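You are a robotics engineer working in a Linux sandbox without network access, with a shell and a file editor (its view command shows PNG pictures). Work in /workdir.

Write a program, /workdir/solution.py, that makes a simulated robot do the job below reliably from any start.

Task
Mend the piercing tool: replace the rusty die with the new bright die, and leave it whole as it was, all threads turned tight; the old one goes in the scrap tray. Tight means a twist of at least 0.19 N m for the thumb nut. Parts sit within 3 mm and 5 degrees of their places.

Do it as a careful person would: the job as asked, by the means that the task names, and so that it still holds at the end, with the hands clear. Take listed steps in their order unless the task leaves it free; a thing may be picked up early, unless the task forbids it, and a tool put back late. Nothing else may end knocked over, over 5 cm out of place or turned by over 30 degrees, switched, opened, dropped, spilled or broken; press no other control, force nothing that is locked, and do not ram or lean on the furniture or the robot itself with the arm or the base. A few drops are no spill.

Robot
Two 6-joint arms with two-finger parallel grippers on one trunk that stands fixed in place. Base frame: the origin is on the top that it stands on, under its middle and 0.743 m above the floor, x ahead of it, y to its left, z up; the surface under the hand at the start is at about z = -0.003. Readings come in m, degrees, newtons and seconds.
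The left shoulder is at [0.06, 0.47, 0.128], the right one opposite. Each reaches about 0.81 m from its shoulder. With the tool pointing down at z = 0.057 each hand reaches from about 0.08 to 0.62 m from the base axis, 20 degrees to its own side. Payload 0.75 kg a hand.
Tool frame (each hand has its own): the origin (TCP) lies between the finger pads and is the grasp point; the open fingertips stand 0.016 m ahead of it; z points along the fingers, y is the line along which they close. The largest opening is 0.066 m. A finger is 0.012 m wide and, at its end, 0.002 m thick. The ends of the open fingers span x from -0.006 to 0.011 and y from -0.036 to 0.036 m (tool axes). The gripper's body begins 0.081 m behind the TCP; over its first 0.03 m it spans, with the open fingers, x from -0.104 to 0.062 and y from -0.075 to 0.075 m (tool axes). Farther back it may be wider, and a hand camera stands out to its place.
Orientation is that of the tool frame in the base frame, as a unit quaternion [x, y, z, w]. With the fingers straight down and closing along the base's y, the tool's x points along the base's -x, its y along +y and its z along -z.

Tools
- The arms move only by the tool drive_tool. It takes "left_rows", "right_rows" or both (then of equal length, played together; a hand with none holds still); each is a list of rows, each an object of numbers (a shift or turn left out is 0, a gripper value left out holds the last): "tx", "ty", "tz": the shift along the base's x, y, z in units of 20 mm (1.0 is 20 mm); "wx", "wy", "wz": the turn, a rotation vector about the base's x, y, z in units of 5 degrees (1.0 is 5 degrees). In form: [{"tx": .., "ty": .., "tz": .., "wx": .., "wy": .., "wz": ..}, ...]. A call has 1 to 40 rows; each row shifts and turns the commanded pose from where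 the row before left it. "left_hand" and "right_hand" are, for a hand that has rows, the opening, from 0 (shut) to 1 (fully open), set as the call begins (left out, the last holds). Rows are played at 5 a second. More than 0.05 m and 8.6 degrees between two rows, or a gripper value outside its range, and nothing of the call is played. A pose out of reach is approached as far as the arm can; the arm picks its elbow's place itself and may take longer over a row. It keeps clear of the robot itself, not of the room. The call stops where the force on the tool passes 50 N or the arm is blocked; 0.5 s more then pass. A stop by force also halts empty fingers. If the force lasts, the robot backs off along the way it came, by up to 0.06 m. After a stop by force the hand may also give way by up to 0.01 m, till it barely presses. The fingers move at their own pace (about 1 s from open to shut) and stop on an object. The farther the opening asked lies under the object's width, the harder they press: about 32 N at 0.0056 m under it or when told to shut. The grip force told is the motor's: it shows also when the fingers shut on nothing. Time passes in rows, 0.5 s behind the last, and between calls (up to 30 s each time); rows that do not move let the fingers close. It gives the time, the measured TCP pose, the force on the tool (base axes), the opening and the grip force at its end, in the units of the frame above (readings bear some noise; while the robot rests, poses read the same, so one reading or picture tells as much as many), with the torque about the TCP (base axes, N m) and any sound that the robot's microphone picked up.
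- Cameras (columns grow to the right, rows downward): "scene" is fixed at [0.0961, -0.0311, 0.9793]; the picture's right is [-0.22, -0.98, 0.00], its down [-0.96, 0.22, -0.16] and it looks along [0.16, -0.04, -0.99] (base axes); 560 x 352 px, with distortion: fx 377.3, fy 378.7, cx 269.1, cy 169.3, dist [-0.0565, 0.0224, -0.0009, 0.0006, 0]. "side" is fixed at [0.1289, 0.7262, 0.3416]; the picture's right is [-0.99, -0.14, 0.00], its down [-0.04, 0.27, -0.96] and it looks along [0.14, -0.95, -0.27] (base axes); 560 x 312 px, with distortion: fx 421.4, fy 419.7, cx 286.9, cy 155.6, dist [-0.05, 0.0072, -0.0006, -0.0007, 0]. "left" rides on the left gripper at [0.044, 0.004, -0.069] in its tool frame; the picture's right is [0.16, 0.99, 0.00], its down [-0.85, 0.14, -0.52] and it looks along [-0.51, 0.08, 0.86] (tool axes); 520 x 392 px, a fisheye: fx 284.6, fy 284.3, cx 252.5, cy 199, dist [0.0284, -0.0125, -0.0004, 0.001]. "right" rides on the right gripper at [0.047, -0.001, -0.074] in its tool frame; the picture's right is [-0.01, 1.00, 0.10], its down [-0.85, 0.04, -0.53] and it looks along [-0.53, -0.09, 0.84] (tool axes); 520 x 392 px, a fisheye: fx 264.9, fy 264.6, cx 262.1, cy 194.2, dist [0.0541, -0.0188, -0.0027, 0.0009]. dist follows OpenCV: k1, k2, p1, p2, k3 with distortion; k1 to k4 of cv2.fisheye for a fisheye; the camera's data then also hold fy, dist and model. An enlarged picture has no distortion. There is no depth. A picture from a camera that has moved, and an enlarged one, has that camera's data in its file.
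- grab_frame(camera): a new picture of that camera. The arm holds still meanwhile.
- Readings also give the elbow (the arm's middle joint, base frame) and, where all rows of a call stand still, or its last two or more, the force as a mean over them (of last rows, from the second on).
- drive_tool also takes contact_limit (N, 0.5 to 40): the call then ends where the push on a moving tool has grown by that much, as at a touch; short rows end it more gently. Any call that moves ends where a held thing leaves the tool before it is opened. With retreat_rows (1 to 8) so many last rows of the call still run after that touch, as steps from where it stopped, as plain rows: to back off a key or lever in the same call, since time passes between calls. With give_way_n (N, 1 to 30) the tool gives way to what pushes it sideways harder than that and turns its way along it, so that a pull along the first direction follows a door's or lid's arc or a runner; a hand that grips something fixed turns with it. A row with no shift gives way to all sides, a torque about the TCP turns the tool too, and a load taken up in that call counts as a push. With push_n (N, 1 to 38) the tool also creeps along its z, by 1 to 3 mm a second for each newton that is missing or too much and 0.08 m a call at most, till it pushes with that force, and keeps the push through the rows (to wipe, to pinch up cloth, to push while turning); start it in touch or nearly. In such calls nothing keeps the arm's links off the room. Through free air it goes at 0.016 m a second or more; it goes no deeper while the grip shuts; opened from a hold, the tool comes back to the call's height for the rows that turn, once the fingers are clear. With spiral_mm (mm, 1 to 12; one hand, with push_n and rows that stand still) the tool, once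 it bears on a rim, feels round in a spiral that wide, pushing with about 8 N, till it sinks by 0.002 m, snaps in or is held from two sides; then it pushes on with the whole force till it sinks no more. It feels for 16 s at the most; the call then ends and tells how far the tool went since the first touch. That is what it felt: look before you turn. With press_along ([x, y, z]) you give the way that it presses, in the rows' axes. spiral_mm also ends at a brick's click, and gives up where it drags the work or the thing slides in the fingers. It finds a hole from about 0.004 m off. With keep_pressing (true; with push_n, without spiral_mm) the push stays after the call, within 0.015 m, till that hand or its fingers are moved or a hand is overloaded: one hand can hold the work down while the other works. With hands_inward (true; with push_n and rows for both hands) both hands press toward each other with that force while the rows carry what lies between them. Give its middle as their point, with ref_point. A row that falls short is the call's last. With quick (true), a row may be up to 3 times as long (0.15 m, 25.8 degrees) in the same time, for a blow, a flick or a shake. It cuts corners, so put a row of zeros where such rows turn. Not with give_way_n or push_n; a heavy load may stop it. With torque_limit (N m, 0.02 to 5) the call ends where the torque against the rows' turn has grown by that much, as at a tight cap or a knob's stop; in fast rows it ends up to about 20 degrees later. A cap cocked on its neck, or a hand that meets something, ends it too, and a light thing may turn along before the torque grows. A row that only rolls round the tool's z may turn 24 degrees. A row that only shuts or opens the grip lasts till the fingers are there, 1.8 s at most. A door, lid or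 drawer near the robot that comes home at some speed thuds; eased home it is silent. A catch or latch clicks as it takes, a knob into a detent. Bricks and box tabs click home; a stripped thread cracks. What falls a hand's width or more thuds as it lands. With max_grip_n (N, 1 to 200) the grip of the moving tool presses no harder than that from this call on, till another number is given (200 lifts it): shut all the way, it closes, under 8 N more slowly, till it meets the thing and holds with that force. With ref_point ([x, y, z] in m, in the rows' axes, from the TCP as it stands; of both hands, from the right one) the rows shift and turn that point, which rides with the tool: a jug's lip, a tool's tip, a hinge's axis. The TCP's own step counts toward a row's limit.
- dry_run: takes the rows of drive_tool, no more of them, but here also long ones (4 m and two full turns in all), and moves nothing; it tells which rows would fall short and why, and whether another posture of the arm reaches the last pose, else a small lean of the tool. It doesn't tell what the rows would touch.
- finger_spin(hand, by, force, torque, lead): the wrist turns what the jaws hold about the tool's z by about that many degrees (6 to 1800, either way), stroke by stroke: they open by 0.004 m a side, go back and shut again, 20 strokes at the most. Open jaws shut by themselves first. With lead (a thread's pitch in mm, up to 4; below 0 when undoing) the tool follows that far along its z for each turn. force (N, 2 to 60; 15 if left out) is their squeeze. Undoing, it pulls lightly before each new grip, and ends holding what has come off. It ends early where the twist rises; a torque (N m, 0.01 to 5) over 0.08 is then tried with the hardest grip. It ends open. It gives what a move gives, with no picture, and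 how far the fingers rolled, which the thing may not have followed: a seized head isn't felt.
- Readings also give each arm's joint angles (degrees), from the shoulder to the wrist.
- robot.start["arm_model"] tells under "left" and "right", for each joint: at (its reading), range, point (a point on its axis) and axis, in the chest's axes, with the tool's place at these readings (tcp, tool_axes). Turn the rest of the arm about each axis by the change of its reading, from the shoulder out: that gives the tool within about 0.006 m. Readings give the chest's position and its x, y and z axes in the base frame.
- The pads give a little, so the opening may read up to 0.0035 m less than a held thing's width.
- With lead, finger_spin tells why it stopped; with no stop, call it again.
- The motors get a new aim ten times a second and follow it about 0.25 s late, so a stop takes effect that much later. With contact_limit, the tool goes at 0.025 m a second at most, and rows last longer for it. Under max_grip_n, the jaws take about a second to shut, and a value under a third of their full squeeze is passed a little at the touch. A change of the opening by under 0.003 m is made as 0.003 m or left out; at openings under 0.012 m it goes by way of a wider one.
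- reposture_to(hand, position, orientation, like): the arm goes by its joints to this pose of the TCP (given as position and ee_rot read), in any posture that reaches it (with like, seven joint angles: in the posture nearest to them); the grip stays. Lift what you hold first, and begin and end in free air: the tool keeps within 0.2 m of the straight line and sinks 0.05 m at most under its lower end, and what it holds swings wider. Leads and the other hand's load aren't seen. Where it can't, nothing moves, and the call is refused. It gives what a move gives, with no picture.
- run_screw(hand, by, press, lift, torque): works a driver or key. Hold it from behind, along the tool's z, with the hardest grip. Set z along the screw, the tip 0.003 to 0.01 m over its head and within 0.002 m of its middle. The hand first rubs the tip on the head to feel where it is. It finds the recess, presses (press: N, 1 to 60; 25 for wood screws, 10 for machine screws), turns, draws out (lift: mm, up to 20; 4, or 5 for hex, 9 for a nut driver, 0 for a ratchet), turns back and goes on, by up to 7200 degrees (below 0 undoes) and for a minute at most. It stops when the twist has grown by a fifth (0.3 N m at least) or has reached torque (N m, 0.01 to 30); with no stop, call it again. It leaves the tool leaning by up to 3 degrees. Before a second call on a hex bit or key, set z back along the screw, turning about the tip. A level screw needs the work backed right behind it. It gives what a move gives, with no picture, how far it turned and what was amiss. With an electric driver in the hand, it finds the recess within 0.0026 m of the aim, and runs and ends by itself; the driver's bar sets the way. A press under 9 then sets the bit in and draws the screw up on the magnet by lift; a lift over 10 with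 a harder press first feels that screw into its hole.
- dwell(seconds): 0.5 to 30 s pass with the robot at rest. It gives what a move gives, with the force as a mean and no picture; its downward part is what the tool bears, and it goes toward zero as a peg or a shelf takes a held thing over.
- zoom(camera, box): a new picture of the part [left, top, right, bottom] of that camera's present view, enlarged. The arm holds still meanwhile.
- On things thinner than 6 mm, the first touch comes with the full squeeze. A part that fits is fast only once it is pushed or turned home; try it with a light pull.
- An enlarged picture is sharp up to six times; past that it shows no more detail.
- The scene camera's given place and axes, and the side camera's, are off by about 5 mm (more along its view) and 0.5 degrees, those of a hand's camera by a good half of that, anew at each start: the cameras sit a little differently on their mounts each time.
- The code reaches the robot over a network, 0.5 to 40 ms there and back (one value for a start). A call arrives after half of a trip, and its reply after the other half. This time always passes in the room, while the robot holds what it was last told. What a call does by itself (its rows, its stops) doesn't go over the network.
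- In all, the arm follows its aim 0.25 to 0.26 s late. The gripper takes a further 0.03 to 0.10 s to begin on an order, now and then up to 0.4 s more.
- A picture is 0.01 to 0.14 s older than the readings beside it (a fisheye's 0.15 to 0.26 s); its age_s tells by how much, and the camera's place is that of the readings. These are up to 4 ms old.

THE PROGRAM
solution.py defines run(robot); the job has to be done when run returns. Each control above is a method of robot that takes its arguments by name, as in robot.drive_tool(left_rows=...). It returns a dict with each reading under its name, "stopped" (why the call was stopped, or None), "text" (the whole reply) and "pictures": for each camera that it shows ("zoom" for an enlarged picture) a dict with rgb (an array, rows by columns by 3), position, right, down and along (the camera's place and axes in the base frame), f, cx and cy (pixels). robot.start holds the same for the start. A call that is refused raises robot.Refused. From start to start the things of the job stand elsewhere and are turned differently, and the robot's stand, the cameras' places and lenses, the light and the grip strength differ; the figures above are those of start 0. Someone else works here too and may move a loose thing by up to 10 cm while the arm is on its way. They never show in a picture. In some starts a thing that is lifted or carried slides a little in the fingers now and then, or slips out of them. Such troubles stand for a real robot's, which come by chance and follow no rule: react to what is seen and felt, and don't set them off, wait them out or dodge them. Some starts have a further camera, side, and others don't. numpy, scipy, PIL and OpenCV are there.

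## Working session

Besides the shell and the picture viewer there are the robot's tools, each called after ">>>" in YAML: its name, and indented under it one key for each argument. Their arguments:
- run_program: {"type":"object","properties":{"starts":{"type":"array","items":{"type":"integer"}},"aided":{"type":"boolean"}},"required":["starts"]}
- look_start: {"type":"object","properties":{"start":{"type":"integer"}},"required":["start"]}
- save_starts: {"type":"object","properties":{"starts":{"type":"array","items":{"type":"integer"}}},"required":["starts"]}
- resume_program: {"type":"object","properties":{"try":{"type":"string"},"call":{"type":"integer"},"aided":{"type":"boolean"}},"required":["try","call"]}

Start 0 reads:
time: 0.0
left_position: [0.3488, 0.0524, 0.2287]
left_ee_rot: [0.003, 1.0, 0.01, -0.007]
left_wrist_force: [-0.5, 0.5, -0.9]
left_torque: [-0.01, 0.02, -0.01]
left_gripper_width: 0.0661
left_gripper_force: 0.0
left_joint angles: [55.3, 37.1, 0.0, 34.0, 0.0, 110.2, 54.9]
left_elbow: [0.1901, 0.282, 0.331]
right_position: [0.27, -0.2297, 0.332]
right_ee_rot: [-0.001, 1.0, -0.008, -0.007]
right_wrist_force: [0.4, -0.4, 0.9]
right_torque: [-0.01, -0.01, 0.01]
right_gripper_width: 0.0661
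right_gripper_force: 0.0
right_joint angles: [48.8, -3.6, 0.0, 74.0, 0.0, 110.7, 48.6]
right_elbow: [0.0867, -0.4389, 0.431]
chest position: [-0.0001, 0.0002, 0.1281]
chest axes: [[1.0, 0.0, 0.0], [0.0, 1.0, 0.0], [0.0, 0.0, 1.0]]
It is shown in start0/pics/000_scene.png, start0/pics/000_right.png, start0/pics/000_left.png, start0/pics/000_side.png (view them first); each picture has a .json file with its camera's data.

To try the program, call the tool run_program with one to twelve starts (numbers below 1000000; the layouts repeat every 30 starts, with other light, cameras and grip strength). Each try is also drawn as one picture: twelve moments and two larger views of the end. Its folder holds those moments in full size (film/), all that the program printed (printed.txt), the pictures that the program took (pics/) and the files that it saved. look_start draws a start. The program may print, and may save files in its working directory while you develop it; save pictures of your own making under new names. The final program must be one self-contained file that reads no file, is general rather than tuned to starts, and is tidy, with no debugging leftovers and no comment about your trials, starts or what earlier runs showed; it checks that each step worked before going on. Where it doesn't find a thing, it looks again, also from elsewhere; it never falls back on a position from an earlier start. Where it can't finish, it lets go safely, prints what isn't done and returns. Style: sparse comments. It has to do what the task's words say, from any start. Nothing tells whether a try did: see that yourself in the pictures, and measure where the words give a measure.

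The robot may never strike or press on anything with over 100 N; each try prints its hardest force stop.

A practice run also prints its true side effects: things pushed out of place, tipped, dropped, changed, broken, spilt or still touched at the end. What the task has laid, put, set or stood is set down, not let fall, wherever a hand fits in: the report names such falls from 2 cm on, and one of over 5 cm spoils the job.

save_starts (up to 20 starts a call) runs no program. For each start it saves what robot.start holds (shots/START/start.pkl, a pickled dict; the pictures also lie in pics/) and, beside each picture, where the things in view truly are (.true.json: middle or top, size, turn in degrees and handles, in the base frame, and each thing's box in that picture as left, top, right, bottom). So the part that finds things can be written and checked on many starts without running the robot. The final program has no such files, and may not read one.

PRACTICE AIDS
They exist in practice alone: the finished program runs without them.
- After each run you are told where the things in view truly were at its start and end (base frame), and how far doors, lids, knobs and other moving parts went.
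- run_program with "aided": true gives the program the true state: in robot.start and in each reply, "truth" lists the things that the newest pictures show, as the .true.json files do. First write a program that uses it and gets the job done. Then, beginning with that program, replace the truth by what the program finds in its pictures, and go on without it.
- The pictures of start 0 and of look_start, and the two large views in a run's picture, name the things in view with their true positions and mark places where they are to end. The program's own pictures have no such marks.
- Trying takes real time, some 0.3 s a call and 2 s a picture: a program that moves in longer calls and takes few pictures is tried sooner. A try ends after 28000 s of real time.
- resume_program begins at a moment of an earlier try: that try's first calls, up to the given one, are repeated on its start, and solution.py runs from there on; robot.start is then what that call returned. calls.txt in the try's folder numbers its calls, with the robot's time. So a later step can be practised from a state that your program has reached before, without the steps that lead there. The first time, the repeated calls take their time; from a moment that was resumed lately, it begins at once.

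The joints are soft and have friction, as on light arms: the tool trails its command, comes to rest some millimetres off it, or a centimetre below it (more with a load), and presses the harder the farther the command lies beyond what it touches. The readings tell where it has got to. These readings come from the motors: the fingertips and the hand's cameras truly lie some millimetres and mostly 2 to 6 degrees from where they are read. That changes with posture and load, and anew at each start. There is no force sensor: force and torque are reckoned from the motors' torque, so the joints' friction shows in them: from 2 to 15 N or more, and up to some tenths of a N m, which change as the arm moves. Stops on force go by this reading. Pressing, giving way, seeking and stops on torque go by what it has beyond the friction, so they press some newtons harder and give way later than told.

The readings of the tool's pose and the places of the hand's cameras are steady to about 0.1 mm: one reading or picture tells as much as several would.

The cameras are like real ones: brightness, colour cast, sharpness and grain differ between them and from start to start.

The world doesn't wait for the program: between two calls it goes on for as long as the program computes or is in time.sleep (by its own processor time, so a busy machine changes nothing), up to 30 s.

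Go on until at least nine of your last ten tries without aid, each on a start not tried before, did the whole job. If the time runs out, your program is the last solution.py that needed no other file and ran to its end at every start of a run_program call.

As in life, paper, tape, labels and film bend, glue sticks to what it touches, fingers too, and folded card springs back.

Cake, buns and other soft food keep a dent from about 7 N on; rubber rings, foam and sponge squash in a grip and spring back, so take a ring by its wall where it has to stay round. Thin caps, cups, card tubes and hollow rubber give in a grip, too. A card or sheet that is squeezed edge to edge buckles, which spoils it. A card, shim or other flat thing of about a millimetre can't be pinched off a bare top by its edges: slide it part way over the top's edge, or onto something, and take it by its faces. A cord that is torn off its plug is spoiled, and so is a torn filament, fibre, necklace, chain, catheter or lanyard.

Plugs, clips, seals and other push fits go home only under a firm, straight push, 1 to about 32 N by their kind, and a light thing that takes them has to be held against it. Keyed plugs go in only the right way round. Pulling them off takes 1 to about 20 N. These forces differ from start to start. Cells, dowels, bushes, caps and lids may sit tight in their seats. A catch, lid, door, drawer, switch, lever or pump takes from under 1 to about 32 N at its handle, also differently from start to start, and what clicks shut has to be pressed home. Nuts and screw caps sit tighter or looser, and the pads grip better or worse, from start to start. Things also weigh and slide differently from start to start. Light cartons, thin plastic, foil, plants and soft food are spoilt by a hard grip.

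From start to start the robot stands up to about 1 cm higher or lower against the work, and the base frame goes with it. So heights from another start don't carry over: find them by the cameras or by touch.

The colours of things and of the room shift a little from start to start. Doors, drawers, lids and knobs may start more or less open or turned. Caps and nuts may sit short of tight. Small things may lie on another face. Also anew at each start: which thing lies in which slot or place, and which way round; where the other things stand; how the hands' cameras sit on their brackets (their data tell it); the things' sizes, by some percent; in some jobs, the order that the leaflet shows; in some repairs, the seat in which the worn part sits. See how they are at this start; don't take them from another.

```bash
cd /workdir; ls -laR . | head -50; cat start0/pics/*.json; nproc; free -g; python3 -c "import cv2, scipy, numpy; print(cv2.__version__, scipy.__version__, numpy.__version__)"
```

```text
.:
total 16
drwxr-xr-x  4 agent agent 4096 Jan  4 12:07 .
drwxr-xr-x 22 root  root  4096 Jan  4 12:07 ..
drwxr-xr-x  2 agent agent 4096 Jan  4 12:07 pics
drwxr-xr-x  3 agent agent 4096 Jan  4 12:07 start0

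./pics:
total 8
drwxr-xr-x 2 agent agent 4096 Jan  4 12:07 .
drwxr-xr-x 4 agent agent 4096 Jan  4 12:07 ..

./start0:
total 12
drwxr-xr-x 3 agent agent 4096 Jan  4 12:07 .
drwxr-xr-x 4 agent agent 4096 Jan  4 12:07 ..
drwxr-xr-x 2 agent agent 4096 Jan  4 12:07 pics

./start0/pics:
total 1112
drwxr-xr-x 2 agent agent   4096 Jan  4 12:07 .
drwxr-xr-x 3 agent agent   4096 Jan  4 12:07 ..
-rw-r--r-- 1 agent agent    272 Jan  1  1970 000_left.json
-rw-r--r-- 1 agent agent 294142 Jan  1  1970 000_left.png
-rw-r--r-- 1 agent agent    274 Jan  1  1970 000_right.json
-rw-r--r-- 1 agent agent 325877 Jan  1  1970 000_right.png
-rw-r--r-- 1 agent agent    279 Jan  1  1970 000_scene.json
-rw-r--r-- 1 agent agent 246747 Jan  1  1970 000_scene.png
-rw-r--r-- 1 agent agent    277 Jan  1  1970 000_side.json
-rw-r--r-- 1 agent agent 238438 Jan  1  1970 000_side.png
{"position": [0.3056, 0.0542, 0.299], "right": [-0.1493, 0.9887, 0.0162], "down": [0.8529, 0.1204, 0.508], "along": [0.5002, 0.0898, -0.8612], "f": 284.6, "cx": 252.5, "cy": 199.0, "fy": 284.3, "dist": [0.0284, -0.0125, -0.0004, 0.001], "model": "fisheye", "age_s": 0.203}{"position": [0.2253, -0.2307, 0.407], "right": [0.0092, 0.9934, -0.115], "down": [0.8517, 0.0524, 0.5214], "along": [0.524, -0.1027, -0.8455], "f": 264.9, "cx": 262.1, "cy": 194.2, "fy": 264.6, "dist": [0.0541, -0.0188, -0.0027, 0.0009], "model": "fisheye", "age_s": 0.224}{"position": [0.0961, -0.0311, 0.9793], "right": [-0.2187, -0.9758, 0.0], "down": [-0.9627, 0.2158, -0.1632], "along": [0.1592, -0.0357, -0.9866], "f": 377.3, "cx": 269.1, "cy": 169.3, "fy": 378.7, "dist": [-0.0565, 0.0224, -0.0009, 0.0006, 0], "model": "radial", "age_s": 0.084}{"position": [0.1289, 0.7262, 0.3416], "right": [-0.9899, -0.1416, 0.0], "down": [-0.0379, 0.2651, -0.9635], "along":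 [0.1364, -0.9538, -0.2678], "f": 421.4, "cx": 286.9, "cy": 155.6, "fy": 419.7, "dist": [-0.05, 0.0072, -0.0006, -0.0007, 0], "model": "radial", "age_s": 0.088}2
               total        used        free      shared  buff/cache   available
Mem:               3           0           3           0           0           3
Swap:              0           0           0
4.12.0 1.16.1 2.3.5
```

View /workdir/start0/pics/000_scene.png

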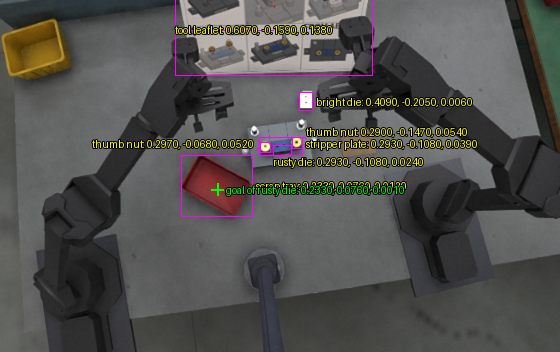

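View /workdir/start0/pics/000_right.png

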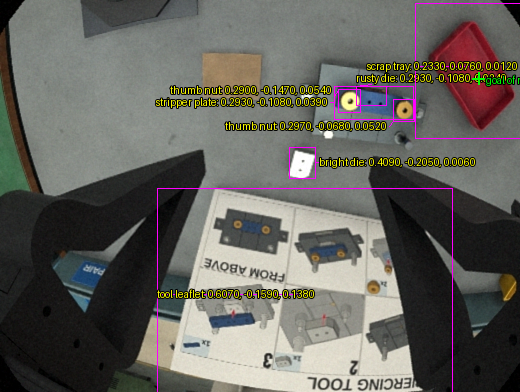

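View /workdir/start0/pics/000_left.png

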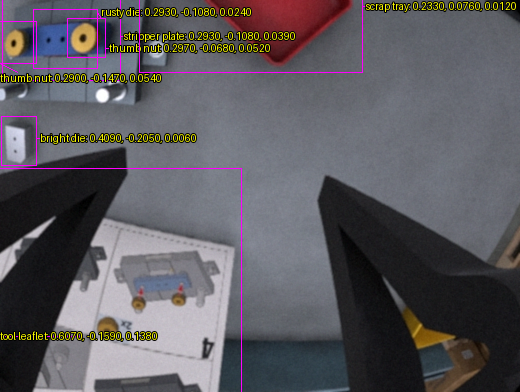

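View /workdir/start0/pics/000_side.png

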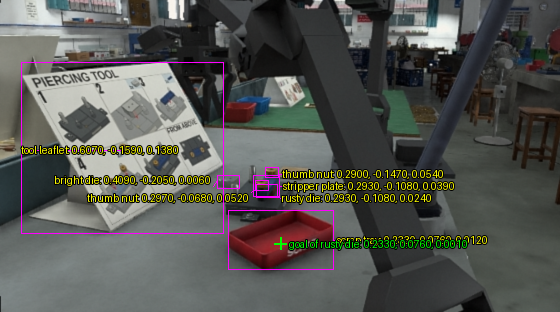

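>>> save_starts:
  starts: [0,1,2,3,4,5,6,7,8,9,10,11,12,13,14,15,16,17,18,19]

```text
shots/0: start.pkl, pics/000_scene.true.json, pics/000_right.true.json, pics/000_left.true.json, pics/000_side.true.json
shots/1: start.pkl, pics/000_scene.true.json, pics/000_right.true.json, pics/000_left.true.json, pics/000_side.true.json
shots/2: start.pkl, pics/000_scene.true.json, pics/000_right.true.json, pics/000_left.true.json, pics/000_side.true.json
shots/3: start.pkl, pics/000_scene.true.json, pics/000_right.true.json, pics/000_left.true.json, pics/000_side.true.json
shots/4: start.pkl, pics/000_scene.true.json, pics/000_right.true.json, pics/000_left.true.json, pics/000_side.true.json
shots/5: start.pkl, pics/000_scene.true.json, pics/000_right.true.json, pics/000_left.true.json, pics/000_side.true.json
shots/6: start.pkl, pics/000_scene.true.json, pics/000_right.true.json, pics/000_left.true.json, pics/000_side.true.json
shots/7: start.pkl, pics/000_scene.true.json, pics/000_right.true.json, pics/000_left.true.json, pics/000_side.true.json
shots/8: start.pkl, pics/000_scene.true.json, pics/000_right.true.json, pics/000_left.true.json, pics/000_side.true.json
shots/9: start.pkl, pics/000_scene.true.json, pics/000_right.true.json, pics/000_left.true.json, pics/000_side.true.json
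shots/10: start.pkl, pics/000_scene.true.json, pics/000_right.true.json, pics/000_left.true.json, pics/000_side.true.json
shots/11: start.pkl, pics/000_scene.true.json, pics/000_right.true.json, pics/000_left.true.json, pics/000_side.true.json
shots/12: start.pkl, pics/000_scene.true.json, pics/000_right.true.json, pics/000_left.true.json, pics/000_side.true.json
shots/13: start.pkl, pics/000_scene.true.json, pics/000_right.true.json, pics/000_left.true.json, pics/000_side.true.json
shots/14: start.pkl, pics/000_scene.true.json, pics/000_right.true.json, pics/000_left.true.json, pics/000_side.true.json
shots/15: start.pkl, pics/000_scene.true.json, pics/000_right.true.json, pics/000_left.true.json, pics/000_side.true.json
shots/16: start.pkl, pics/000_scene.true.json, pics/000_right.true.json, pics/000_left.true.json, pics/000_side.true.json
shots/17: start.pkl, pics/000_scene.true.json, pics/000_right.true.json, pics/000_left.true.json, pics/000_side.true.json
shots/18: start.pkl, pics/000_scene.true.json, pics/000_right.true.json, pics/000_left.true.json, pics/000_side.true.json
shots/19: start.pkl, pics/000_scene.true.json, pics/000_right.true.json, pics/000_left.true.json, pics/000_side.true.json
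```

>>> save_starts:
  starts: [20,21,22,23,24,25,26,27,28,29]

```text
shots/20: start.pkl, pics/000_scene.true.json, pics/000_right.true.json, pics/000_left.true.json, pics/000_side.true.json
shots/21: start.pkl, pics/000_scene.true.json, pics/000_right.true.json, pics/000_left.true.json, pics/000_side.true.json
shots/22: start.pkl, pics/000_scene.true.json, pics/000_right.true.json, pics/000_left.true.json, pics/000_side.true.json
shots/23: start.pkl, pics/000_scene.true.json, pics/000_right.true.json, pics/000_left.true.json, pics/000_side.true.json
shots/24: start.pkl, pics/000_scene.true.json, pics/000_right.true.json, pics/000_left.true.json, pics/000_side.true.json
shots/25: start.pkl, pics/000_scene.true.json, pics/000_right.true.json, pics/000_left.true.json, pics/000_side.true.json
shots/26: start.pkl, pics/000_scene.true.json, pics/000_right.true.json, pics/000_left.true.json, pics/000_side.true.json
shots/27: start.pkl, pics/000_scene.true.json, pics/000_right.true.json, pics/000_left.true.json, pics/000_side.true.json
shots/28: start.pkl, pics/000_scene.true.json, pics/000_right.true.json, pics/000_left.true.json, pics/000_side.true.json
shots/29: start.pkl, pics/000_scene.true.json, pics/000_right.true.json, pics/000_left.true.json, pics/000_side.true.json
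```

```bash
cd /workdir; ls shots/0 shots/0/pics; cat shots/0/pics/000_scene.true.json; echo; python3 -c "
import pickle, numpy as np
d=pickle.load(open('shots/0/start.pkl','rb'))
for k,v in d.items():
    if k=='pictures':
        for c,p in v.items(): print(c,{a:(b if a!='rgb' else b.shape) for a,b in p.items()})
    else: print(k,':',v)
"
```

```text
shots/0:
pics
start.pkl

shots/0/pics:
000_left.json
000_left.png
000_left.true.json
000_right.json
000_right.png
000_right.true.json
000_scene.json
000_scene.png
000_scene.true.json
000_side.json
000_side.png
000_side.true.json
{"time_s": 0.0, "things": [{"name": "bright die", "centre": [0.409, -0.205, 0.006], "size": [0.046, 0.033, 0.019], "yaw": 168.0, "tilt": 0, "foot_top_z": [-0.003, 0.015], "box": [299, 92, 312, 110]}, {"name": "stripper plate", "centre": [0.293, -0.108, 0.039], "size": [0.108, 0.03, 0.011], "yaw": -94.0, "tilt": 0, "foot_top_z": [0.033, 0.044], "box": [259, 137, 302, 155]}, {"name": "thumb nut", "centre": [0.297, -0.068, 0.052], "size": [0.026, 0.026, 0.016], "yaw": -94.0, "tilt": 0, "foot_top_z": [0.044, 0.06], "box": [260, 142, 270, 152]}, {"name": "thumb nut", "centre": [0.29, -0.147, 0.054], "size": [0.026, 0.026, 0.016], "yaw": 5.0, "tilt": 0, "foot_top_z": [0.046, 0.062], "box": [292, 137, 302, 148]}, {"name": "rusty die", "centre": [0.293, -0.108, 0.024], "size": [0.046, 0.033, 0.019], "yaw": -94.0, "tilt": 0, "foot_top_z": [0.015, 0.033], "box": [273, 145, 291, 155]}, {"name": "scrap tray", "top": [0.233, 0.076, 0.001], "size": [0.152, 0.097], "yaw": -131.0}, {"name": "scrap tray", "centre": [0.233, 0.076, 0.012], "size": [0.158, 0.103, 0.029], "yaw": -131.0, "tilt": 0, "foot_top_z": [-0.003, 0.026], "box": [181, 155, 252, 216]}, {"name": "tool leaflet", "centre": [0.607, -0.159, 0.138],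 "size": [0.446, 0.204, 0.282], "yaw": -101.0, "tilt": 0, "foot_top_z": [-0.003, 0.278], "box": [175, -18, 372, 75]}]}
stopped : None
text : time: 0.0
left_position: [0.3488, 0.0524, 0.2287]
left_ee_rot: [0.003, 1.0, 0.01, -0.007]
left_wrist_force: [-0.5, 0.5, -0.9]
left_torque: [-0.01, 0.02, -0.01]
left_gripper_width: 0.0661
left_gripper_force: 0.0
left_joint angles: [55.3, 37.1, 0.0, 34.0, 0.0, 110.2, 54.9]
left_elbow: [0.1901, 0.282, 0.331]
right_position: [0.27, -0.2297, 0.332]
right_ee_rot: [-0.001, 1.0, -0.008, -0.007]
right_wrist_force: [0.4, -0.4, 0.9]
right_torque: [-0.01, -0.01, 0.01]
right_gripper_width: 0.0661
right_gripper_force: 0.0
right_joint angles: [48.8, -3.6, 0.0, 74.0, 0.0, 110.7, 48.6]
right_elbow: [0.0867, -0.4389, 0.431]
chest position: [-0.0001, 0.0002, 0.1281]
chest axes: [[1.0, 0.0, 0.0], [0.0, 1.0, 0.0], [0.0, 0.0, 1.0]]
time : 0.0
left_position : [0.3488, 0.0524, 0.2287]
left_ee_rot : [0.003, 1.0, 0.01, -0.007]
left_wrist_force : [-0.5, 0.5, -0.9]
left_torque : [-0.01, 0.02, -0.01]
left_gripper_width : 0.0661
left_gripper_force : 0.0
left_joint angles : [55.3, 37.1, 0.0, 34.0, 0.0, 110.2, 54.9]
left_elbow : [0.1901, 0.282, 0.331]
right_position : [0.27, -0.2297, 0.332]
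right_ee_rot : [-0.001, 1.0, -0.008, -0.007]
right_wrist_force : [0.4, -0.4, 0.9]
right_torque : [-0.01, -0.01, 0.01]
right_gripper_width : 0.0661
right_gripper_force : 0.0
right_joint angles : [48.8, -3.6, 0.0, 74.0, 0.0, 110.7, 48.6]
right_elbow : [0.0867, -0.4389, 0.431]
chest position : [-0.0001, 0.0002, 0.1281]
chest axes : [[1.0, 0.0, 0.0], [0.0, 1.0, 0.0], [0.0, 0.0, 1.0]]
scene {'position': array([ 0.0961, -0.0311,  0.9793]), 'right': array([-0.2187, -0.9758,  0.    ]), 'down': array([-0.9627,  0.2158, -0.1632]), 'along': array([ 0.1592, -0.0357, -0.9866]), 'f': 377.3, 'cx': 269.1, 'cy': 169.3, 'fy': 378.7, 'dist': array([-0.0565,  0.0224, -0.0009,  0.0006,  0.    ]), 'model': 'radial', 'age_s': 0.084, 'rgb': (352, 560, 3)}
right {'position': array([ 0.2253, -0.2307,  0.407 ]), 'right': array([ 0.0092,  0.9934, -0.115 ]), 'down': array([0.8517, 0.0524, 0.5214]), 'along': array([ 0.524 , -0.1027, -0.8455]), 'f': 264.9, 'cx': 262.1, 'cy': 194.2, 'fy': 264.6, 'dist': array([ 0.0541, -0.0188, -0.0027,  0.0009]), 'model': 'fisheye', 'age_s': 0.224, 'rgb': (392, 520, 3)}
left {'position': array([0.3056, 0.0542, 0.299 ]), 'right': array([-0.1493,  0.9887,  0.0162]), 'down': array([0.8529, 0.1204, 0.508 ]), 'along': array([ 0.5002,  0.0898, -0.8612]), 'f': 284.6, 'cx': 252.5, 'cy': 199.0, 'fy': 284.3, 'dist': array([ 0.0284, -0.0125, -0.0004,  0.001 ]), 'model': 'fisheye', 'age_s': 0.203, 'rgb': (392, 520, 3)}
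side {'position': array([0.1289, 0.7262, 0.3416]), 'right': array([-0.9899, -0.1416,  0.    ]), 'down': array([-0.0379,  0.2651, -0.9635]), 'along': array([ 0.1364, -0.9538, -0.2678]), 'f': 421.4, 'cx': 286.9, 'cy': 155.6, 'fy': 419.7, 'dist': array([-0.05  ,  0.0072, -0.0006, -0.0007,  0.    ]), 'model': 'radial', 'age_s': 0.088, 'rgb': (312, 560, 3)}
arm_model : {'left': {'at': [55.32, 37.09, 0.01, 34.05, 0.03, 110.22, 54.93], 'range': [[-175.0, 175.0], [-104.0, 70.0], [0.0, 0.0], [2.0, 178.0], [-175.0, 175.0], [-105.0, 126.0], [-175.0, 175.0]], 'point': [[0.06, 0.47, -0.048], [0.06, 0.47, 0.0], [0.06, 0.47, 0.0], [0.19, 0.2822, 0.2034], [0.2976, 0.1265, 0.2681], [0.3515, 0.0487, 0.3004], [0.35, 0.0507, 0.1957]], 'axis': [[0.0, 0.0, -1.0], [0.8224, 0.569, 0.0], [0.0, 0.0, 0.0], [0.8224, 0.569, 0.0], [-0.5384, 0.7782, -0.3233], [0.8225, 0.5688, -0.0005], [0.0138, -0.0192, 0.9997]], 'slides': [False, False, False, False, False, False, False], 'tcp': [0.3488, 0.0525, 0.1008], 'tool_axes': [[-0.9999, 0.0061, 0.0131], [0.0063, 0.9998, 0.0191], [-0.013, 0.0192, -0.9997]]}, 'right': {'at': [48.83, -3.61, 0.0, 74.04, 0.04, 110.75, 48.65], 'range': [[-175.0, 175.0], [-104.0, 70.0], [0.0, 0.0], [2.0, 178.0], [-175.0, 175.0], [-105.0, 126.0], [-175.0, 175.0]], 'point': [[0.06, -0.47, -0.048], [0.06, -0.47, 0.0], [0.06, -0.47, 0.0], [0.0867, -0.4395, 0.3032], [0.2107, -0.2976, 0.3702], [0.2728, -0.2267, 0.4037], [0.2713, -0.2283, 0.299]], 'axis': [[0.0, 0.0, 1.0], [-0.7528, 0.6583, 0.0], [0.0, 0.0, 0.0], [-0.7528, 0.6583, 0.0], [0.6202, 0.7093, 0.3349], [-0.7529, 0.6581, 0.0007], [-0.014, -0.015, -0.9998]], 'slides': [False, False, False, False, False, False, False], 'tcp': [0.27, -0.2297, 0.204], 'tool_axes': [[-0.9999, -0.0026, 0.0133], [-0.0028, 0.9999, -0.015], [-0.0132, -0.015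, -0.9998]]}}
```

```bash
cd /workdir; cat > summ.py <<'E'
import json,glob,pickle,numpy as np
for s in range(30):
    T={}
    for f in sorted(glob.glob(f'shots/{s}/pics/*.true.json')):
        for t in json.load(open(f))['things']:
            if 'centre' in t: T[(t['name'],tuple(t['centre']))]=t
    d=pickle.load(open(f'shots/{s}/start.pkl','rb'))
    print('==',s,list(d['pictures']),d['left_position'],d['right_position'])
    for k in sorted(T):
        t=T[k]; print('   ',t['name'],t['centre'],t['size'],t['yaw'],t['tilt'],t['foot_top_z'])
E
python3 summ.py
python3 -c "
from PIL import Image
for k in range(3):
    W=Image.new('RGB',(560*3,352*4))
    for i in range(12):
        s=k*12+i
        if s<30: W.paste(Image.open(f'shots/{s}/pics/000_scene.png'),(560*(i%3),352*(i//3)))
    W.save(f'/tmp/sc{k}.png')
"
```

```text
== 0 ['scene', 'right', 'left', 'side'] [0.3488, 0.0524, 0.2287] [0.27, -0.2297, 0.332]
    bright die [0.409, -0.205, 0.006] [0.046, 0.033, 0.019] 168.0 0 [-0.003, 0.015]
    rusty die [0.293, -0.108, 0.024] [0.046, 0.033, 0.019] -94.0 0 [0.015, 0.033]
    scrap tray [0.233, 0.076, 0.012] [0.158, 0.103, 0.029] -131.0 0 [-0.003, 0.026]
    stripper plate [0.293, -0.108, 0.039] [0.108, 0.03, 0.011] -94.0 0 [0.033, 0.044]
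    thumb nut [0.29, -0.147, 0.054] [0.026, 0.026, 0.016] 5.0 0 [0.046, 0.062]
    thumb nut [0.297, -0.068, 0.052] [0.026, 0.026, 0.016] -94.0 0 [0.044, 0.06]
    tool leaflet [0.607, -0.159, 0.138] [0.446, 0.204, 0.282] -101.0 0 [-0.003, 0.278]
== 1 ['scene', 'right', 'left', 'side'] [0.3963, 0.4707, 0.2984] [0.3778, -0.4193, 0.3057]
    bright die [0.079, -0.162, 0.01] [0.049, 0.036, 0.02] 88.0 0 [0.0, 0.02]
    die bench bin [0.618, 0.376, 0.029] [0.158, 0.113, 0.058] -116.0 0 [0.0, 0.058]
    rusty die [0.228, -0.171, 0.029] [0.049, 0.036, 0.02] -95.0 0 [0.019, 0.039]
    stripper plate [0.228, -0.171, 0.045] [0.115, 0.032, 0.012] -95.0 0 [0.039, 0.051]
    thumb nut [0.224, -0.213, 0.06] [0.028, 0.028, 0.017] -45.0 0 [0.052, 0.069]
    thumb nut [0.232, -0.129, 0.06] [0.028, 0.028, 0.017] 67.0 0 [0.051, 0.068]
    tool leaflet [0.545, -0.219, 0.143] [0.454, 0.208, 0.287] -98.0 0 [0.0, 0.287]
== 2 ['scene', 'right', 'left', 'side'] [0.3425, 0.0836, 0.229] [0.352, -0.2239, 0.2313]
    bright die [0.164, -0.032, 0.007] [0.047, 0.034, 0.019] -46.0 0 [-0.003, 0.016]
    rusty die [0.233, -0.061, 0.024] [0.047, 0.034, 0.019] -96.0 0 [0.015, 0.034]
    scrap tray [0.129, 0.149, 0.012] [0.162, 0.111, 0.029] -95.0 0 [-0.003, 0.026]
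    stripper plate [0.233, -0.061, 0.039] [0.108, 0.03, 0.011] -96.0 0 [0.034, 0.045]
    thumb nut [0.229, -0.101, 0.053] [0.026, 0.026, 0.016] 107.0 0 [0.045, 0.061]
    thumb nut [0.238, -0.021, 0.053] [0.026, 0.026, 0.016] -96.0 0 [0.045, 0.061]
    tool leaflet [0.522, -0.206, 0.128] [0.414, 0.19, 0.262] -115.0 0 [-0.003, 0.259]
== 3 ['scene', 'right', 'left', 'side'] [0.2871, 0.0079, 0.2286] [0.3224, -0.3241, 0.2727]
    bright die [0.203, -0.408, 0.005] [0.049, 0.035, 0.02] 135.0 0 [-0.005, 0.015]
    rusty die [0.205, -0.084, 0.024] [0.049, 0.035, 0.02] -87.0 0 [0.014, 0.034]
    scrap tray [0.196, 0.193, 0.011] [0.151, 0.106, 0.031] -83.0 0 [-0.005, 0.026]
    stripper plate [0.205, -0.084, 0.04] [0.114, 0.031, 0.012] -87.0 0 [0.034, 0.045]
    thumb nut [0.203, -0.042, 0.054] [0.027, 0.027, 0.017] -87.0 0 [0.045, 0.062]
    thumb nut [0.208, -0.126, 0.054] [0.027, 0.027, 0.017] -87.0 0 [0.045, 0.062]
    tool leaflet [0.46, -0.182, 0.119] [0.393, 0.18, 0.248] -90.0 0 [-0.005, 0.244]
== 4 ['scene', 'right', 'left', 'side'] [0.3944, 0.4685, 0.2022] [0.3474, -0.4303, 0.3307]
    bright die [0.122, -0.12, 0.002] [0.05, 0.036, 0.02] 174.0 0 [-0.008, 0.011]
    die bench bin [0.658, 0.402, 0.02] [0.166, 0.113, 0.057] -108.0 0 [-0.008, 0.049]
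    rusty die [0.254, -0.173, 0.02] [0.05, 0.036, 0.02] -96.0 0 [0.01, 0.03]
    stripper plate [0.254, -0.173, 0.036] [0.115, 0.032, 0.012] -96.0 0 [0.03, 0.042]
    thumb nut [0.249, -0.215, 0.051] [0.028, 0.028, 0.017] -96.0 0 [0.042, 0.059]
    thumb nut [0.259, -0.13, 0.052] [0.028, 0.028, 0.017] 45.0 0 [0.044, 0.061]
    tool leaflet [0.574, -0.177, 0.116] [0.393, 0.18, 0.248] -98.0 0 [-0.008, 0.24]
== 5 ['scene', 'right', 'left', 'side'] [0.3935, 0.4696, 0.2013] [0.2842, -0.3079, 0.3237]
    bright die [0.204, -0.331, 0.003] [0.049, 0.035, 0.02] 104.0 0 [-0.007, 0.013]
    die bench bin [0.563, 0.451, 0.022] [0.164, 0.114, 0.057] -74.0 0 [-0.007, 0.05]
    rusty die [0.287, -0.143, 0.022] [0.049, 0.035, 0.02] -86.0 0 [0.012, 0.031]
    stripper plate [0.287, -0.143, 0.037] [0.113, 0.031, 0.012] -86.0 0 [0.031, 0.043]
    thumb nut [0.284, -0.101, 0.053] [0.027, 0.027, 0.017] -38.0 0 [0.045, 0.061]
    thumb nut [0.29, -0.185, 0.053] [0.027, 0.027, 0.017] 113.0 0 [0.045, 0.062]
    tool leaflet [0.556, -0.178, 0.133] [0.443, 0.203, 0.28] -69.0 0 [-0.007, 0.273]
== 6 ['scene', 'right', 'left', 'side'] [0.3941, 0.4683, 0.2019] [0.3223, -0.4418, 0.3292]
    bright die [0.254, -0.463, 0.001] [0.047, 0.034, 0.019] -16.0 0 [-0.008, 0.011]
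    die bench bin [0.601, 0.475, 0.02] [0.163, 0.116, 0.057] -89.0 0 [-0.008, 0.049]
    rusty die [0.306, -0.149, 0.019] [0.047, 0.034, 0.019] -87.0 0 [0.01, 0.028]
    scrap tray [0.286, 0.109, 0.007] [0.156, 0.108, 0.031] -117.0 0 [-0.008, 0.022]
    stripper plate [0.306, -0.149, 0.034] [0.109, 0.03, 0.011] -87.0 0 [0.029, 0.04]
    thumb nut [0.304, -0.109, 0.05] [0.026, 0.026, 0.016] 131.0 0 [0.042, 0.058]
    thumb nut [0.308, -0.189, 0.05] [0.026, 0.026, 0.016] 160.0 0 [0.042, 0.058]
    tool leaflet [0.55, -0.177, 0.125] [0.422, 0.193, 0.266] -75.0 0 [-0.008, 0.258]
== 7 ['scene', 'right', 'left', 'side'] [0.2868, 0.0159, 0.2253] [0.3109, -0.4169, 0.3004]
    bright die [0.207, -0.262, 0.002] [0.049, 0.035, 0.019] 86.0 0 [-0.008, 0.011]
    rusty die [0.339, -0.168, 0.02] [0.049, 0.035, 0.019] -85.0 0 [0.01, 0.03]
    scrap tray [0.339, 0.073, 0.008] [0.155, 0.117, 0.032] -43.0 0 [-0.008, 0.024]
    stripper plate [0.339, -0.168, 0.036] [0.113, 0.031, 0.012] -85.0 0 [0.03, 0.042]
    thumb nut [0.336, -0.126, 0.05] [0.027, 0.027, 0.017] -85.0 0 [0.042, 0.058]
    thumb nut [0.343, -0.21, 0.05] [0.027, 0.027, 0.017] -85.0 0 [0.042, 0.058]
    tool leaflet [0.605, -0.105, 0.128] [0.431, 0.197, 0.272] -86.0 0 [-0.008, 0.264]
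== 8 ['scene', 'right', 'left', 'side'] [0.2875, 0.0137, 0.2263] [0.3246, -0.263, 0.2553]
    bright die [0.134, -0.076, 0.003] [0.047, 0.034, 0.019] 42.0 0 [-0.006, 0.013]
    rusty die [0.289, -0.121, 0.021] [0.047, 0.034, 0.019] -86.0 0 [0.012, 0.03]
    scrap tray [0.223, 0.127, 0.008] [0.159, 0.108, 0.029] -83.0 0 [-0.006, 0.023]
    stripper plate [0.289, -0.121, 0.036] [0.109, 0.03, 0.011] -86.0 0 [0.031, 0.042]
    thumb nut [0.286, -0.081, 0.05] [0.026, 0.026, 0.016] 111.0 0 [0.042, 0.058]
    thumb nut [0.292, -0.162, 0.05] [0.026, 0.026, 0.016] -86.0 0 [0.042, 0.058]
    tool leaflet [0.592, -0.071, 0.125] [0.415, 0.19, 0.262] -85.0 0 [-0.006, 0.256]
== 9 ['scene', 'right', 'left', 'side'] [0.3967, 0.4717, 0.2995] [0.3532, -0.4005, 0.3064]
    bright die [0.263, -0.385, 0.012] [0.049, 0.036, 0.02] -106.0 0 [0.002, 0.022]
    die bench bin [0.623, 0.431, 0.027] [0.153, 0.12, 0.057] -58.0 0 [-0.002, 0.055]
    rusty die [0.283, -0.133, 0.027] [0.049, 0.036, 0.02] -91.0 0 [0.017, 0.037]
    stripper plate [0.283, -0.133, 0.043] [0.115, 0.032, 0.012] -91.0 0 [0.037, 0.048]
    thumb nut [0.282, -0.175, 0.058] [0.028, 0.028, 0.017] 2.0 0 [0.05, 0.067]
    thumb nut [0.284, -0.09, 0.057] [0.028, 0.028, 0.017] -91.0 0 [0.048, 0.065]
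    tool leaflet [0.523, -0.233, 0.129] [0.415, 0.19, 0.262] -98.0 0 [-0.002, 0.26]
== 10 ['scene', 'right', 'left', 'side'] [0.2873, 0.0155, 0.2245] [0.2823, -0.2136, 0.3015]
    bright die [0.285, -0.267, 0.005] [0.047, 0.034, 0.019] 136.0 6 [-0.008, 0.017]
    rusty die [0.325, -0.08, 0.02] [0.047, 0.034, 0.019] -85.0 0 [0.01, 0.029]
    scrap tray [0.207, 0.056, 0.008] [0.159, 0.108, 0.031] -90.0 0 [-0.007, 0.024]
    stripper plate [0.325, -0.08, 0.035] [0.109, 0.03, 0.011] -85.0 0 [0.029, 0.041]
    thumb nut [0.322, -0.04, 0.049] [0.026, 0.026, 0.016] -85.0 0 [0.041, 0.057]
    thumb nut [0.329, -0.12, 0.051] [0.026, 0.026, 0.016] 147.0 0 [0.043, 0.059]
    tool leaflet [0.552, -0.106, 0.116] [0.391, 0.179, 0.247] -103.0 0 [-0.007, 0.24]
== 11 ['scene', 'right', 'left', 'side'] [0.287, 0.0142, 0.2281] [0.3754, -0.3433, 0.2309]
    bright die [0.196, -0.283, 0.009] [0.048, 0.034, 0.019] 62.0 0 [0.0, 0.019]
    rusty die [0.211, -0.077, 0.023] [0.048, 0.034, 0.019] -84.0 0 [0.014, 0.033]
    scrap tray [0.109, 0.144, 0.011] [0.155, 0.115, 0.032] -86.0 0 [-0.004, 0.027]
    stripper plate [0.211, -0.077, 0.039] [0.111, 0.031, 0.011] -84.0 0 [0.033, 0.044]
    thumb nut [0.206, -0.036, 0.054] [0.027, 0.027, 0.016] -113.0 0 [0.046, 0.062]
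    thumb nut [0.215, -0.118, 0.054] [0.027, 0.027, 0.016] -59.0 0 [0.046, 0.062]
    tool leaflet [0.474, -0.097, 0.13] [0.425, 0.195, 0.269] -96.0 0 [-0.004, 0.264]
== 12 ['scene', 'right', 'left', 'side'] [0.2864, 0.0287, 0.2302] [0.3035, -0.2879, 0.3191]
    bright die [0.013, -0.187, 0.007] [0.049, 0.035, 0.02] -64.0 0 [-0.003, 0.016]
    rusty die [0.217, -0.074, 0.025] [0.049, 0.035, 0.02] -88.0 0 [0.015, 0.035]
    scrap tray [0.215, 0.169, 0.011] [0.16, 0.102, 0.029] -67.0 0 [-0.003, 0.026]
    stripper plate [0.217, -0.074, 0.041] [0.113, 0.031, 0.012] -88.0 0 [0.035, 0.047]
    thumb nut [0.215, -0.032, 0.057] [0.027, 0.027, 0.017] -173.0 0 [0.049, 0.065]
    thumb nut [0.218, -0.116, 0.055] [0.027, 0.027, 0.017] -88.0 0 [0.047, 0.063]
    tool leaflet [0.57, -0.145, 0.134] [0.435, 0.199, 0.275] -87.0 0 [-0.003, 0.272]
== 13 ['scene', 'right', 'left', 'side'] [0.396, 0.4684, 0.296] [0.3166, -0.3689, 0.3032]
    bright die [0.162, -0.338, 0.004] [0.048, 0.035, 0.019] 171.0 9 [-0.009, 0.016]
    die bench bin [0.625, 0.372, 0.024] [0.173, 0.115, 0.065] -95.0 0 [-0.009, 0.056]
    rusty die [0.168, -0.184, 0.02] [0.048, 0.035, 0.019] -96.0 0 [0.01, 0.029]
    stripper plate [0.168, -0.184, 0.035] [0.113, 0.031, 0.012] -96.0 0 [0.029, 0.041]
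    thumb nut [0.163, -0.226, 0.05] [0.027, 0.027, 0.016] 154.0 0 [0.042, 0.058]
    thumb nut [0.172, -0.143, 0.051] [0.027, 0.027, 0.016] 112.0 0 [0.043, 0.059]
    tool leaflet [0.457, -0.121, 0.133] [0.447, 0.205, 0.282] -78.0 0 [-0.009, 0.274]
== 14 ['scene', 'right', 'left', 'side'] [0.3944, 0.4694, 0.2014] [0.3237, -0.478, 0.3213]
    bright die [0.289, -0.366, 0.005] [0.049, 0.035, 0.019] -132.0 0 [-0.004, 0.015]
    die bench bin [0.569, 0.458, 0.024] [0.163, 0.125, 0.064] -90.0 0 [-0.008, 0.055]
    rusty die [0.303, -0.169, 0.02] [0.049, 0.035, 0.019] -84.0 0 [0.01, 0.029]
    stripper plate [0.303, -0.169, 0.035] [0.113, 0.031, 0.012] -84.0 0 [0.03, 0.041]
    thumb nut [0.299, -0.127, 0.05] [0.027, 0.027, 0.017] 12.0 0 [0.042, 0.058]
    thumb nut [0.308, -0.21, 0.05] [0.027, 0.027, 0.017] 32.0 0 [0.042, 0.058]
== 15 ['scene', 'right', 'left', 'side'] [0.2864, 0.0267, 0.2257] [0.3123, -0.2796, 0.3158]
    bright die [0.426, -0.286, 0.002] [0.049, 0.035, 0.019] -58.0 0 [-0.007, 0.012]
    rusty die [0.32, -0.156, 0.021] [0.049, 0.035, 0.019] -85.0 0 [0.011, 0.03]
    scrap tray [0.197, 0.103, 0.007] [0.159, 0.108, 0.029] -73.0 0 [-0.007, 0.022]
    stripper plate [0.32, -0.156, 0.036] [0.113, 0.031, 0.012] -85.0 0 [0.031, 0.042]
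    thumb nut [0.316, -0.115, 0.052] [0.027, 0.027, 0.017] 33.0 0 [0.044, 0.06]
    thumb nut [0.323, -0.198, 0.052] [0.027, 0.027, 0.017] 46.0 0 [0.044, 0.06]
    tool leaflet [0.549, -0.074, 0.121] [0.408, 0.187, 0.258] -78.0 0 [-0.007, 0.25]
== 16 ['scene', 'right', 'left', 'side'] [0.3962, 0.4693, 0.2974] [0.2991, -0.3513, 0.3049]
    bright die [0.136, -0.305, 0.0] [0.047, 0.034, 0.019] -55.0 0 [-0.009, 0.01]
    die bench bin [0.605, 0.401, 0.019] [0.153, 0.125, 0.057] -48.0 0 [-0.009, 0.048]
    rusty die [0.226, -0.173, 0.018] [0.047, 0.034, 0.019] -93.0 0 [0.009, 0.028]
    stripper plate [0.226, -0.173, 0.034] [0.11, 0.03, 0.011] -93.0 0 [0.028, 0.039]
    thumb nut [0.224, -0.214, 0.049] [0.027, 0.027, 0.016] -70.0 0 [0.04, 0.057]
    thumb nut [0.229, -0.132, 0.048] [0.027, 0.027, 0.016] 104.0 0 [0.04, 0.056]
    tool leaflet [0.445, -0.107, 0.133] [0.45, 0.206, 0.284] -85.0 0 [-0.009, 0.275]
== 17 ['scene', 'right', 'left', 'side'] [0.3955, 0.4701, 0.2784] [0.3786, -0.3913, 0.2853]
    bright die [0.389, -0.23, 0.003] [0.048, 0.035, 0.019] -43.0 0 [-0.007, 0.013]
    die bench bin [0.543, 0.439, 0.022] [0.149, 0.127, 0.057] -120.0 0 [-0.007, 0.05]
    rusty die [0.211, -0.143, 0.021] [0.048, 0.035, 0.019] -89.0 0 [0.012, 0.031]
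    stripper plate [0.211, -0.143, 0.037] [0.112, 0.031, 0.012] -89.0 0 [0.031, 0.043]
    thumb nut [0.211, -0.102, 0.051] [0.027, 0.027, 0.016] 29.0 0 [0.043, 0.06]
    thumb nut [0.212, -0.185, 0.051] [0.027, 0.027, 0.016] -89.0 0 [0.043, 0.059]
    tool leaflet [0.568, -0.13, 0.117] [0.392, 0.18, 0.248] -92.0 0 [-0.007, 0.241]
== 18 ['scene', 'right', 'left', 'side'] [0.2865, 0.0138, 0.2267] [0.3768, -0.4537, 0.2626]
    bright die [0.44, -0.302, 0.004] [0.047, 0.034, 0.019] -160.0 0 [-0.005, 0.014]
    rusty die [0.303, -0.151, 0.022] [0.047, 0.034, 0.019] -85.0 0 [0.013, 0.032]
    scrap tray [0.208, 0.095, 0.01] [0.162, 0.113, 0.03] -98.0 0 [-0.005, 0.025]
    stripper plate [0.303, -0.151, 0.037] [0.109, 0.03, 0.011] -85.0 0 [0.032, 0.043]
    thumb nut [0.299, -0.111, 0.052] [0.026, 0.026, 0.016] -42.0 0 [0.044, 0.06]
    thumb nut [0.306, -0.191, 0.052] [0.026, 0.026, 0.016] -18.0 0 [0.044, 0.06]
    tool leaflet [0.603, -0.132, 0.136] [0.445, 0.204, 0.281] -86.0 0 [-0.005, 0.276]
== 19 ['scene', 'right', 'left', 'side'] [0.3456, 0.0703, 0.2277] [0.3639, -0.3481, 0.2648]
    bright die [0.017, -0.173, 0.004] [0.048, 0.035, 0.019] 115.0 0 [-0.005, 0.014]
    rusty die [0.177, -0.063, 0.023] [0.048, 0.035, 0.019] -86.0 0 [0.013, 0.032]
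    scrap tray [0.16, 0.174, 0.011] [0.149, 0.106, 0.032] -87.0 0 [-0.005, 0.026]
    stripper plate [0.177, -0.063, 0.038] [0.112, 0.031, 0.012] -86.0 0 [0.032, 0.044]
    thumb nut [0.174, -0.021, 0.053] [0.027, 0.027, 0.016] -111.0 0 [0.045, 0.061]
    thumb nut [0.18, -0.104, 0.052] [0.027, 0.027, 0.016] -86.0 0 [0.044, 0.06]
    tool leaflet [0.464, -0.12, 0.138] [0.452, 0.207, 0.286] -74.0 0 [-0.005, 0.28]
== 20 ['scene', 'right', 'left', 'side'] [0.2874, -0.001, 0.2254] [0.3332, -0.4097, 0.3077]
    bright die [0.305, -0.139, 0.003] [0.048, 0.034, 0.019] 174.0 0 [-0.007, 0.012]
    rusty die [0.159, -0.122, 0.021] [0.048, 0.034, 0.019] -94.0 0 [0.011, 0.03]
    scrap tray [0.202, 0.147, 0.009] [0.144, 0.111, 0.032] -103.0 0 [-0.007, 0.026]
    stripper plate [0.159, -0.122, 0.036] [0.11, 0.03, 0.011] -94.0 0 [0.03, 0.042]
    thumb nut [0.156, -0.163, 0.05] [0.027, 0.027, 0.016] -94.0 0 [0.042, 0.058]
    thumb nut [0.162, -0.081, 0.05] [0.027, 0.027, 0.016] 23.0 0 [0.042, 0.058]
    tool leaflet [0.469, -0.241, 0.119] [0.4, 0.183, 0.252] -87.0 0 [-0.007, 0.246]
== 21 ['scene', 'right', 'left', 'side'] [0.3959, 0.4701, 0.2755] [0.3668, -0.4489, 0.2827]
    bright die [0.036, -0.178, 0.004] [0.048, 0.034, 0.019] 27.0 0 [-0.005, 0.014]
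    die bench bin [0.599, 0.324, 0.026] [0.151, 0.114, 0.063] -52.0 0 [-0.005, 0.058]
    rusty die [0.203, -0.21, 0.022] [0.048, 0.034, 0.019] -97.0 0 [0.013, 0.032]
    stripper plate [0.203, -0.21, 0.038] [0.111, 0.031, 0.011] -97.0 0 [0.032, 0.043]
    thumb nut [0.198, -0.251, 0.051] [0.027, 0.027, 0.016] -97.0 0 [0.043, 0.06]
    thumb nut [0.208, -0.17, 0.052] [0.027, 0.027, 0.016] 176.0 0 [0.044, 0.06]
    tool leaflet [0.556, -0.243, 0.123] [0.407, 0.187, 0.257] -97.0 0 [-0.005, 0.252]
== 22 ['scene', 'right', 'left', 'side'] [0.2873, 0.0176, 0.229] [0.3121, -0.2791, 0.307]
    bright die [0.454, -0.1, 0.005] [0.05, 0.036, 0.02] -65.0 0 [-0.005, 0.015]
    rusty die [0.299, -0.165, 0.024] [0.05, 0.036, 0.02] -89.0 0 [0.014, 0.034]
    scrap tray [0.241, 0.021, 0.011] [0.141, 0.103, 0.031] -110.0 0 [-0.005, 0.026]
    stripper plate [0.299, -0.165, 0.04] [0.115, 0.032, 0.012] -89.0 0 [0.034, 0.046]
    thumb nut [0.298, -0.123, 0.055] [0.028, 0.028, 0.017] -159.0 0 [0.047, 0.064]
    thumb nut [0.299, -0.208, 0.055] [0.028, 0.028, 0.017] 22.0 0 [0.046, 0.063]
    tool leaflet [0.643, -0.247, 0.12] [0.396, 0.182, 0.25] -85.0 0 [-0.005, 0.246]
== 23 ['scene', 'right', 'left', 'side'] [0.3959, 0.4714, 0.277] [0.3185, -0.38, 0.2838]
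    bright die [0.184, -0.355, 0.007] [0.047, 0.034, 0.019] 8.0 0 [-0.002, 0.017]
    die bench bin [0.678, 0.329, 0.029] [0.15, 0.124, 0.062] -72.0 0 [-0.002, 0.059]
    rusty die [0.318, -0.205, 0.025] [0.047, 0.034, 0.019] -92.0 0 [0.016, 0.035]
    stripper plate [0.318, -0.205, 0.041] [0.11, 0.03, 0.011] -92.0 0 [0.035, 0.046]
    thumb nut [0.316, -0.246, 0.056] [0.027, 0.027, 0.016] 99.0 0 [0.048, 0.064]
    thumb nut [0.319, -0.164, 0.055] [0.027, 0.027, 0.016] 162.0 0 [0.047, 0.063]
    tool leaflet [0.649, -0.151, 0.132] [0.426, 0.195, 0.269] -87.0 0 [-0.002, 0.267]
== 24 ['scene', 'right', 'left', 'side'] [0.3492, 0.0465, 0.2257] [0.3983, -0.3523, 0.2283]
    bright die [0.378, -0.243, 0.002] [0.049, 0.036, 0.02] -110.0 0 [-0.008, 0.012]
    rusty die [0.321, -0.123, 0.02] [0.049, 0.036, 0.02] -91.0 0 [0.011, 0.03]
    scrap tray [0.38, 0.126, 0.006] [0.16, 0.115, 0.028] -67.0 0 [-0.008, 0.02]
    stripper plate [0.321, -0.123, 0.036] [0.114, 0.032, 0.012] -91.0 0 [0.03, 0.042]
    thumb nut [0.32, -0.166, 0.051] [0.028, 0.028, 0.017] -91.0 0 [0.042, 0.059]
    thumb nut [0.322, -0.081, 0.051] [0.028, 0.028, 0.017] -91.0 0 [0.042, 0.059]
    tool leaflet [0.614, -0.235, 0.122] [0.414, 0.19, 0.261] -78.0 0 [-0.008, 0.253]
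== 25 ['scene', 'right', 'left', 'side'] [0.394, 0.4712, 0.2014] [0.3159, -0.4414, 0.3548]
    bright die [0.305, -0.415, 0.01] [0.046, 0.033, 0.018] -137.0 0 [0.001, 0.02]
    die bench bin [0.654, 0.412, 0.027] [0.158, 0.126, 0.059] -106.0 0 [-0.003, 0.057]
    rusty die [0.308, -0.174, 0.024] [0.046, 0.033, 0.018] -91.0 0 [0.015, 0.033]
    stripper plate [0.308, -0.174, 0.039] [0.107, 0.03, 0.011] -91.0 0 [0.033, 0.044]
    thumb nut [0.308, -0.213, 0.052] [0.026, 0.026, 0.016] -91.0 0 [0.044, 0.06]
    thumb nut [0.308, -0.134, 0.052] [0.026, 0.026, 0.016] -91.0 0 [0.044, 0.06]
== 26 ['scene', 'right', 'left', 'side'] [0.3496, 0.0393, 0.2266] [0.2976, -0.2946, 0.3193]
    bright die [0.192, -0.066, 0.004] [0.048, 0.034, 0.019] 102.0 0 [-0.006, 0.014]
    rusty die [0.299, -0.145, 0.022] [0.048, 0.034, 0.019] -88.0 0 [0.013, 0.032]
    scrap tray [0.252, 0.118, 0.009] [0.157, 0.106, 0.028] -59.0 0 [-0.006, 0.023]
    stripper plate [0.299, -0.145, 0.038] [0.111, 0.031, 0.011] -88.0 0 [0.032, 0.043]
    thumb nut [0.298, -0.104, 0.053] [0.027, 0.027, 0.016] -82.0 0 [0.044, 0.061]
    thumb nut [0.301, -0.186, 0.051] [0.027, 0.027, 0.016] -88.0 0 [0.043, 0.06]
    tool leaflet [0.613, -0.184, 0.13] [0.43, 0.197, 0.271] -85.0 0 [-0.006, 0.266]
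== 27 ['scene', 'right', 'left', 'side'] [0.2856, 0.039, 0.2563] [0.2736, -0.2249, 0.3277]
    bright die [0.017, -0.134, 0.004] [0.046, 0.033, 0.019] 149.0 0 [-0.005, 0.014]
    rusty die [0.154, -0.06, 0.022] [0.046, 0.033, 0.019] -93.0 0 [0.013, 0.031]
    scrap tray [0.179, 0.195, 0.009] [0.143, 0.114, 0.028] -100.0 0 [-0.005, 0.023]
    stripper plate [0.154, -0.06, 0.037] [0.107, 0.03, 0.011] -93.0 0 [0.031, 0.043]
    thumb nut [0.152, -0.099, 0.052] [0.026, 0.026, 0.016] -35.0 0 [0.044, 0.06]
    thumb nut [0.156, -0.02, 0.05] [0.026, 0.026, 0.016] -93.0 0 [0.043, 0.058]
    tool leaflet [0.351, -0.094, 0.118] [0.39, 0.179, 0.246] -88.0 0 [-0.005, 0.242]
== 28 ['scene', 'right', 'left', 'side'] [0.395, 0.4686, 0.2575] [0.3198, -0.4173, 0.2638]
    bright die [0.052, -0.272, 0.008] [0.049, 0.035, 0.02] -157.0 0 [-0.002, 0.018]
    die bench bin [0.684, 0.306, 0.026] [0.163, 0.118, 0.056] -62.0 0 [-0.002, 0.054]
    rusty die [0.259, -0.211, 0.027] [0.049, 0.035, 0.02] -96.0 0 [0.017, 0.037]
    scrap tray [0.162, -0.087, 0.013] [0.142, 0.117, 0.029] -104.0 0 [-0.002, 0.028]
    stripper plate [0.259, -0.211, 0.043] [0.114, 0.031, 0.012] -96.0 0 [0.037, 0.049]
    thumb nut [0.254, -0.253, 0.058] [0.028, 0.028, 0.017] -125.0 0 [0.05, 0.066]
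    thumb nut [0.263, -0.168, 0.057] [0.028, 0.028, 0.017] -96.0 0 [0.049, 0.065]
    tool leaflet [0.492, -0.282, 0.134] [0.431, 0.197, 0.272] -86.0 0 [-0.002, 0.27]
== 29 ['scene', 'right', 'left', 'side'] [0.2842, 0.05, 0.274] [0.3106, -0.1673, 0.2305]
    bright die [0.067, -0.258, 0.005] [0.05, 0.036, 0.02] 115.0 0 [-0.005, 0.015]
    rusty die [0.227, -0.031, 0.023] [0.05, 0.036, 0.02] -94.0 0 [0.014, 0.033]
    scrap tray [0.214, 0.178, 0.011] [0.158, 0.115, 0.032] -93.0 0 [-0.005, 0.027]
    stripper plate [0.227, -0.031, 0.039] [0.115, 0.032, 0.012] -94.0 0 [0.033, 0.045]
    thumb nut [0.223, -0.074, 0.055] [0.028, 0.028, 0.017] -9.0 0 [0.047, 0.064]
    thumb nut [0.23, 0.011, 0.055] [0.028, 0.028, 0.017] -83.0 0 [0.047, 0.063]
    tool leaflet [0.443, -0.128, 0.126] [0.416, 0.191, 0.263] -85.0 0 [-0.005, 0.258]
```

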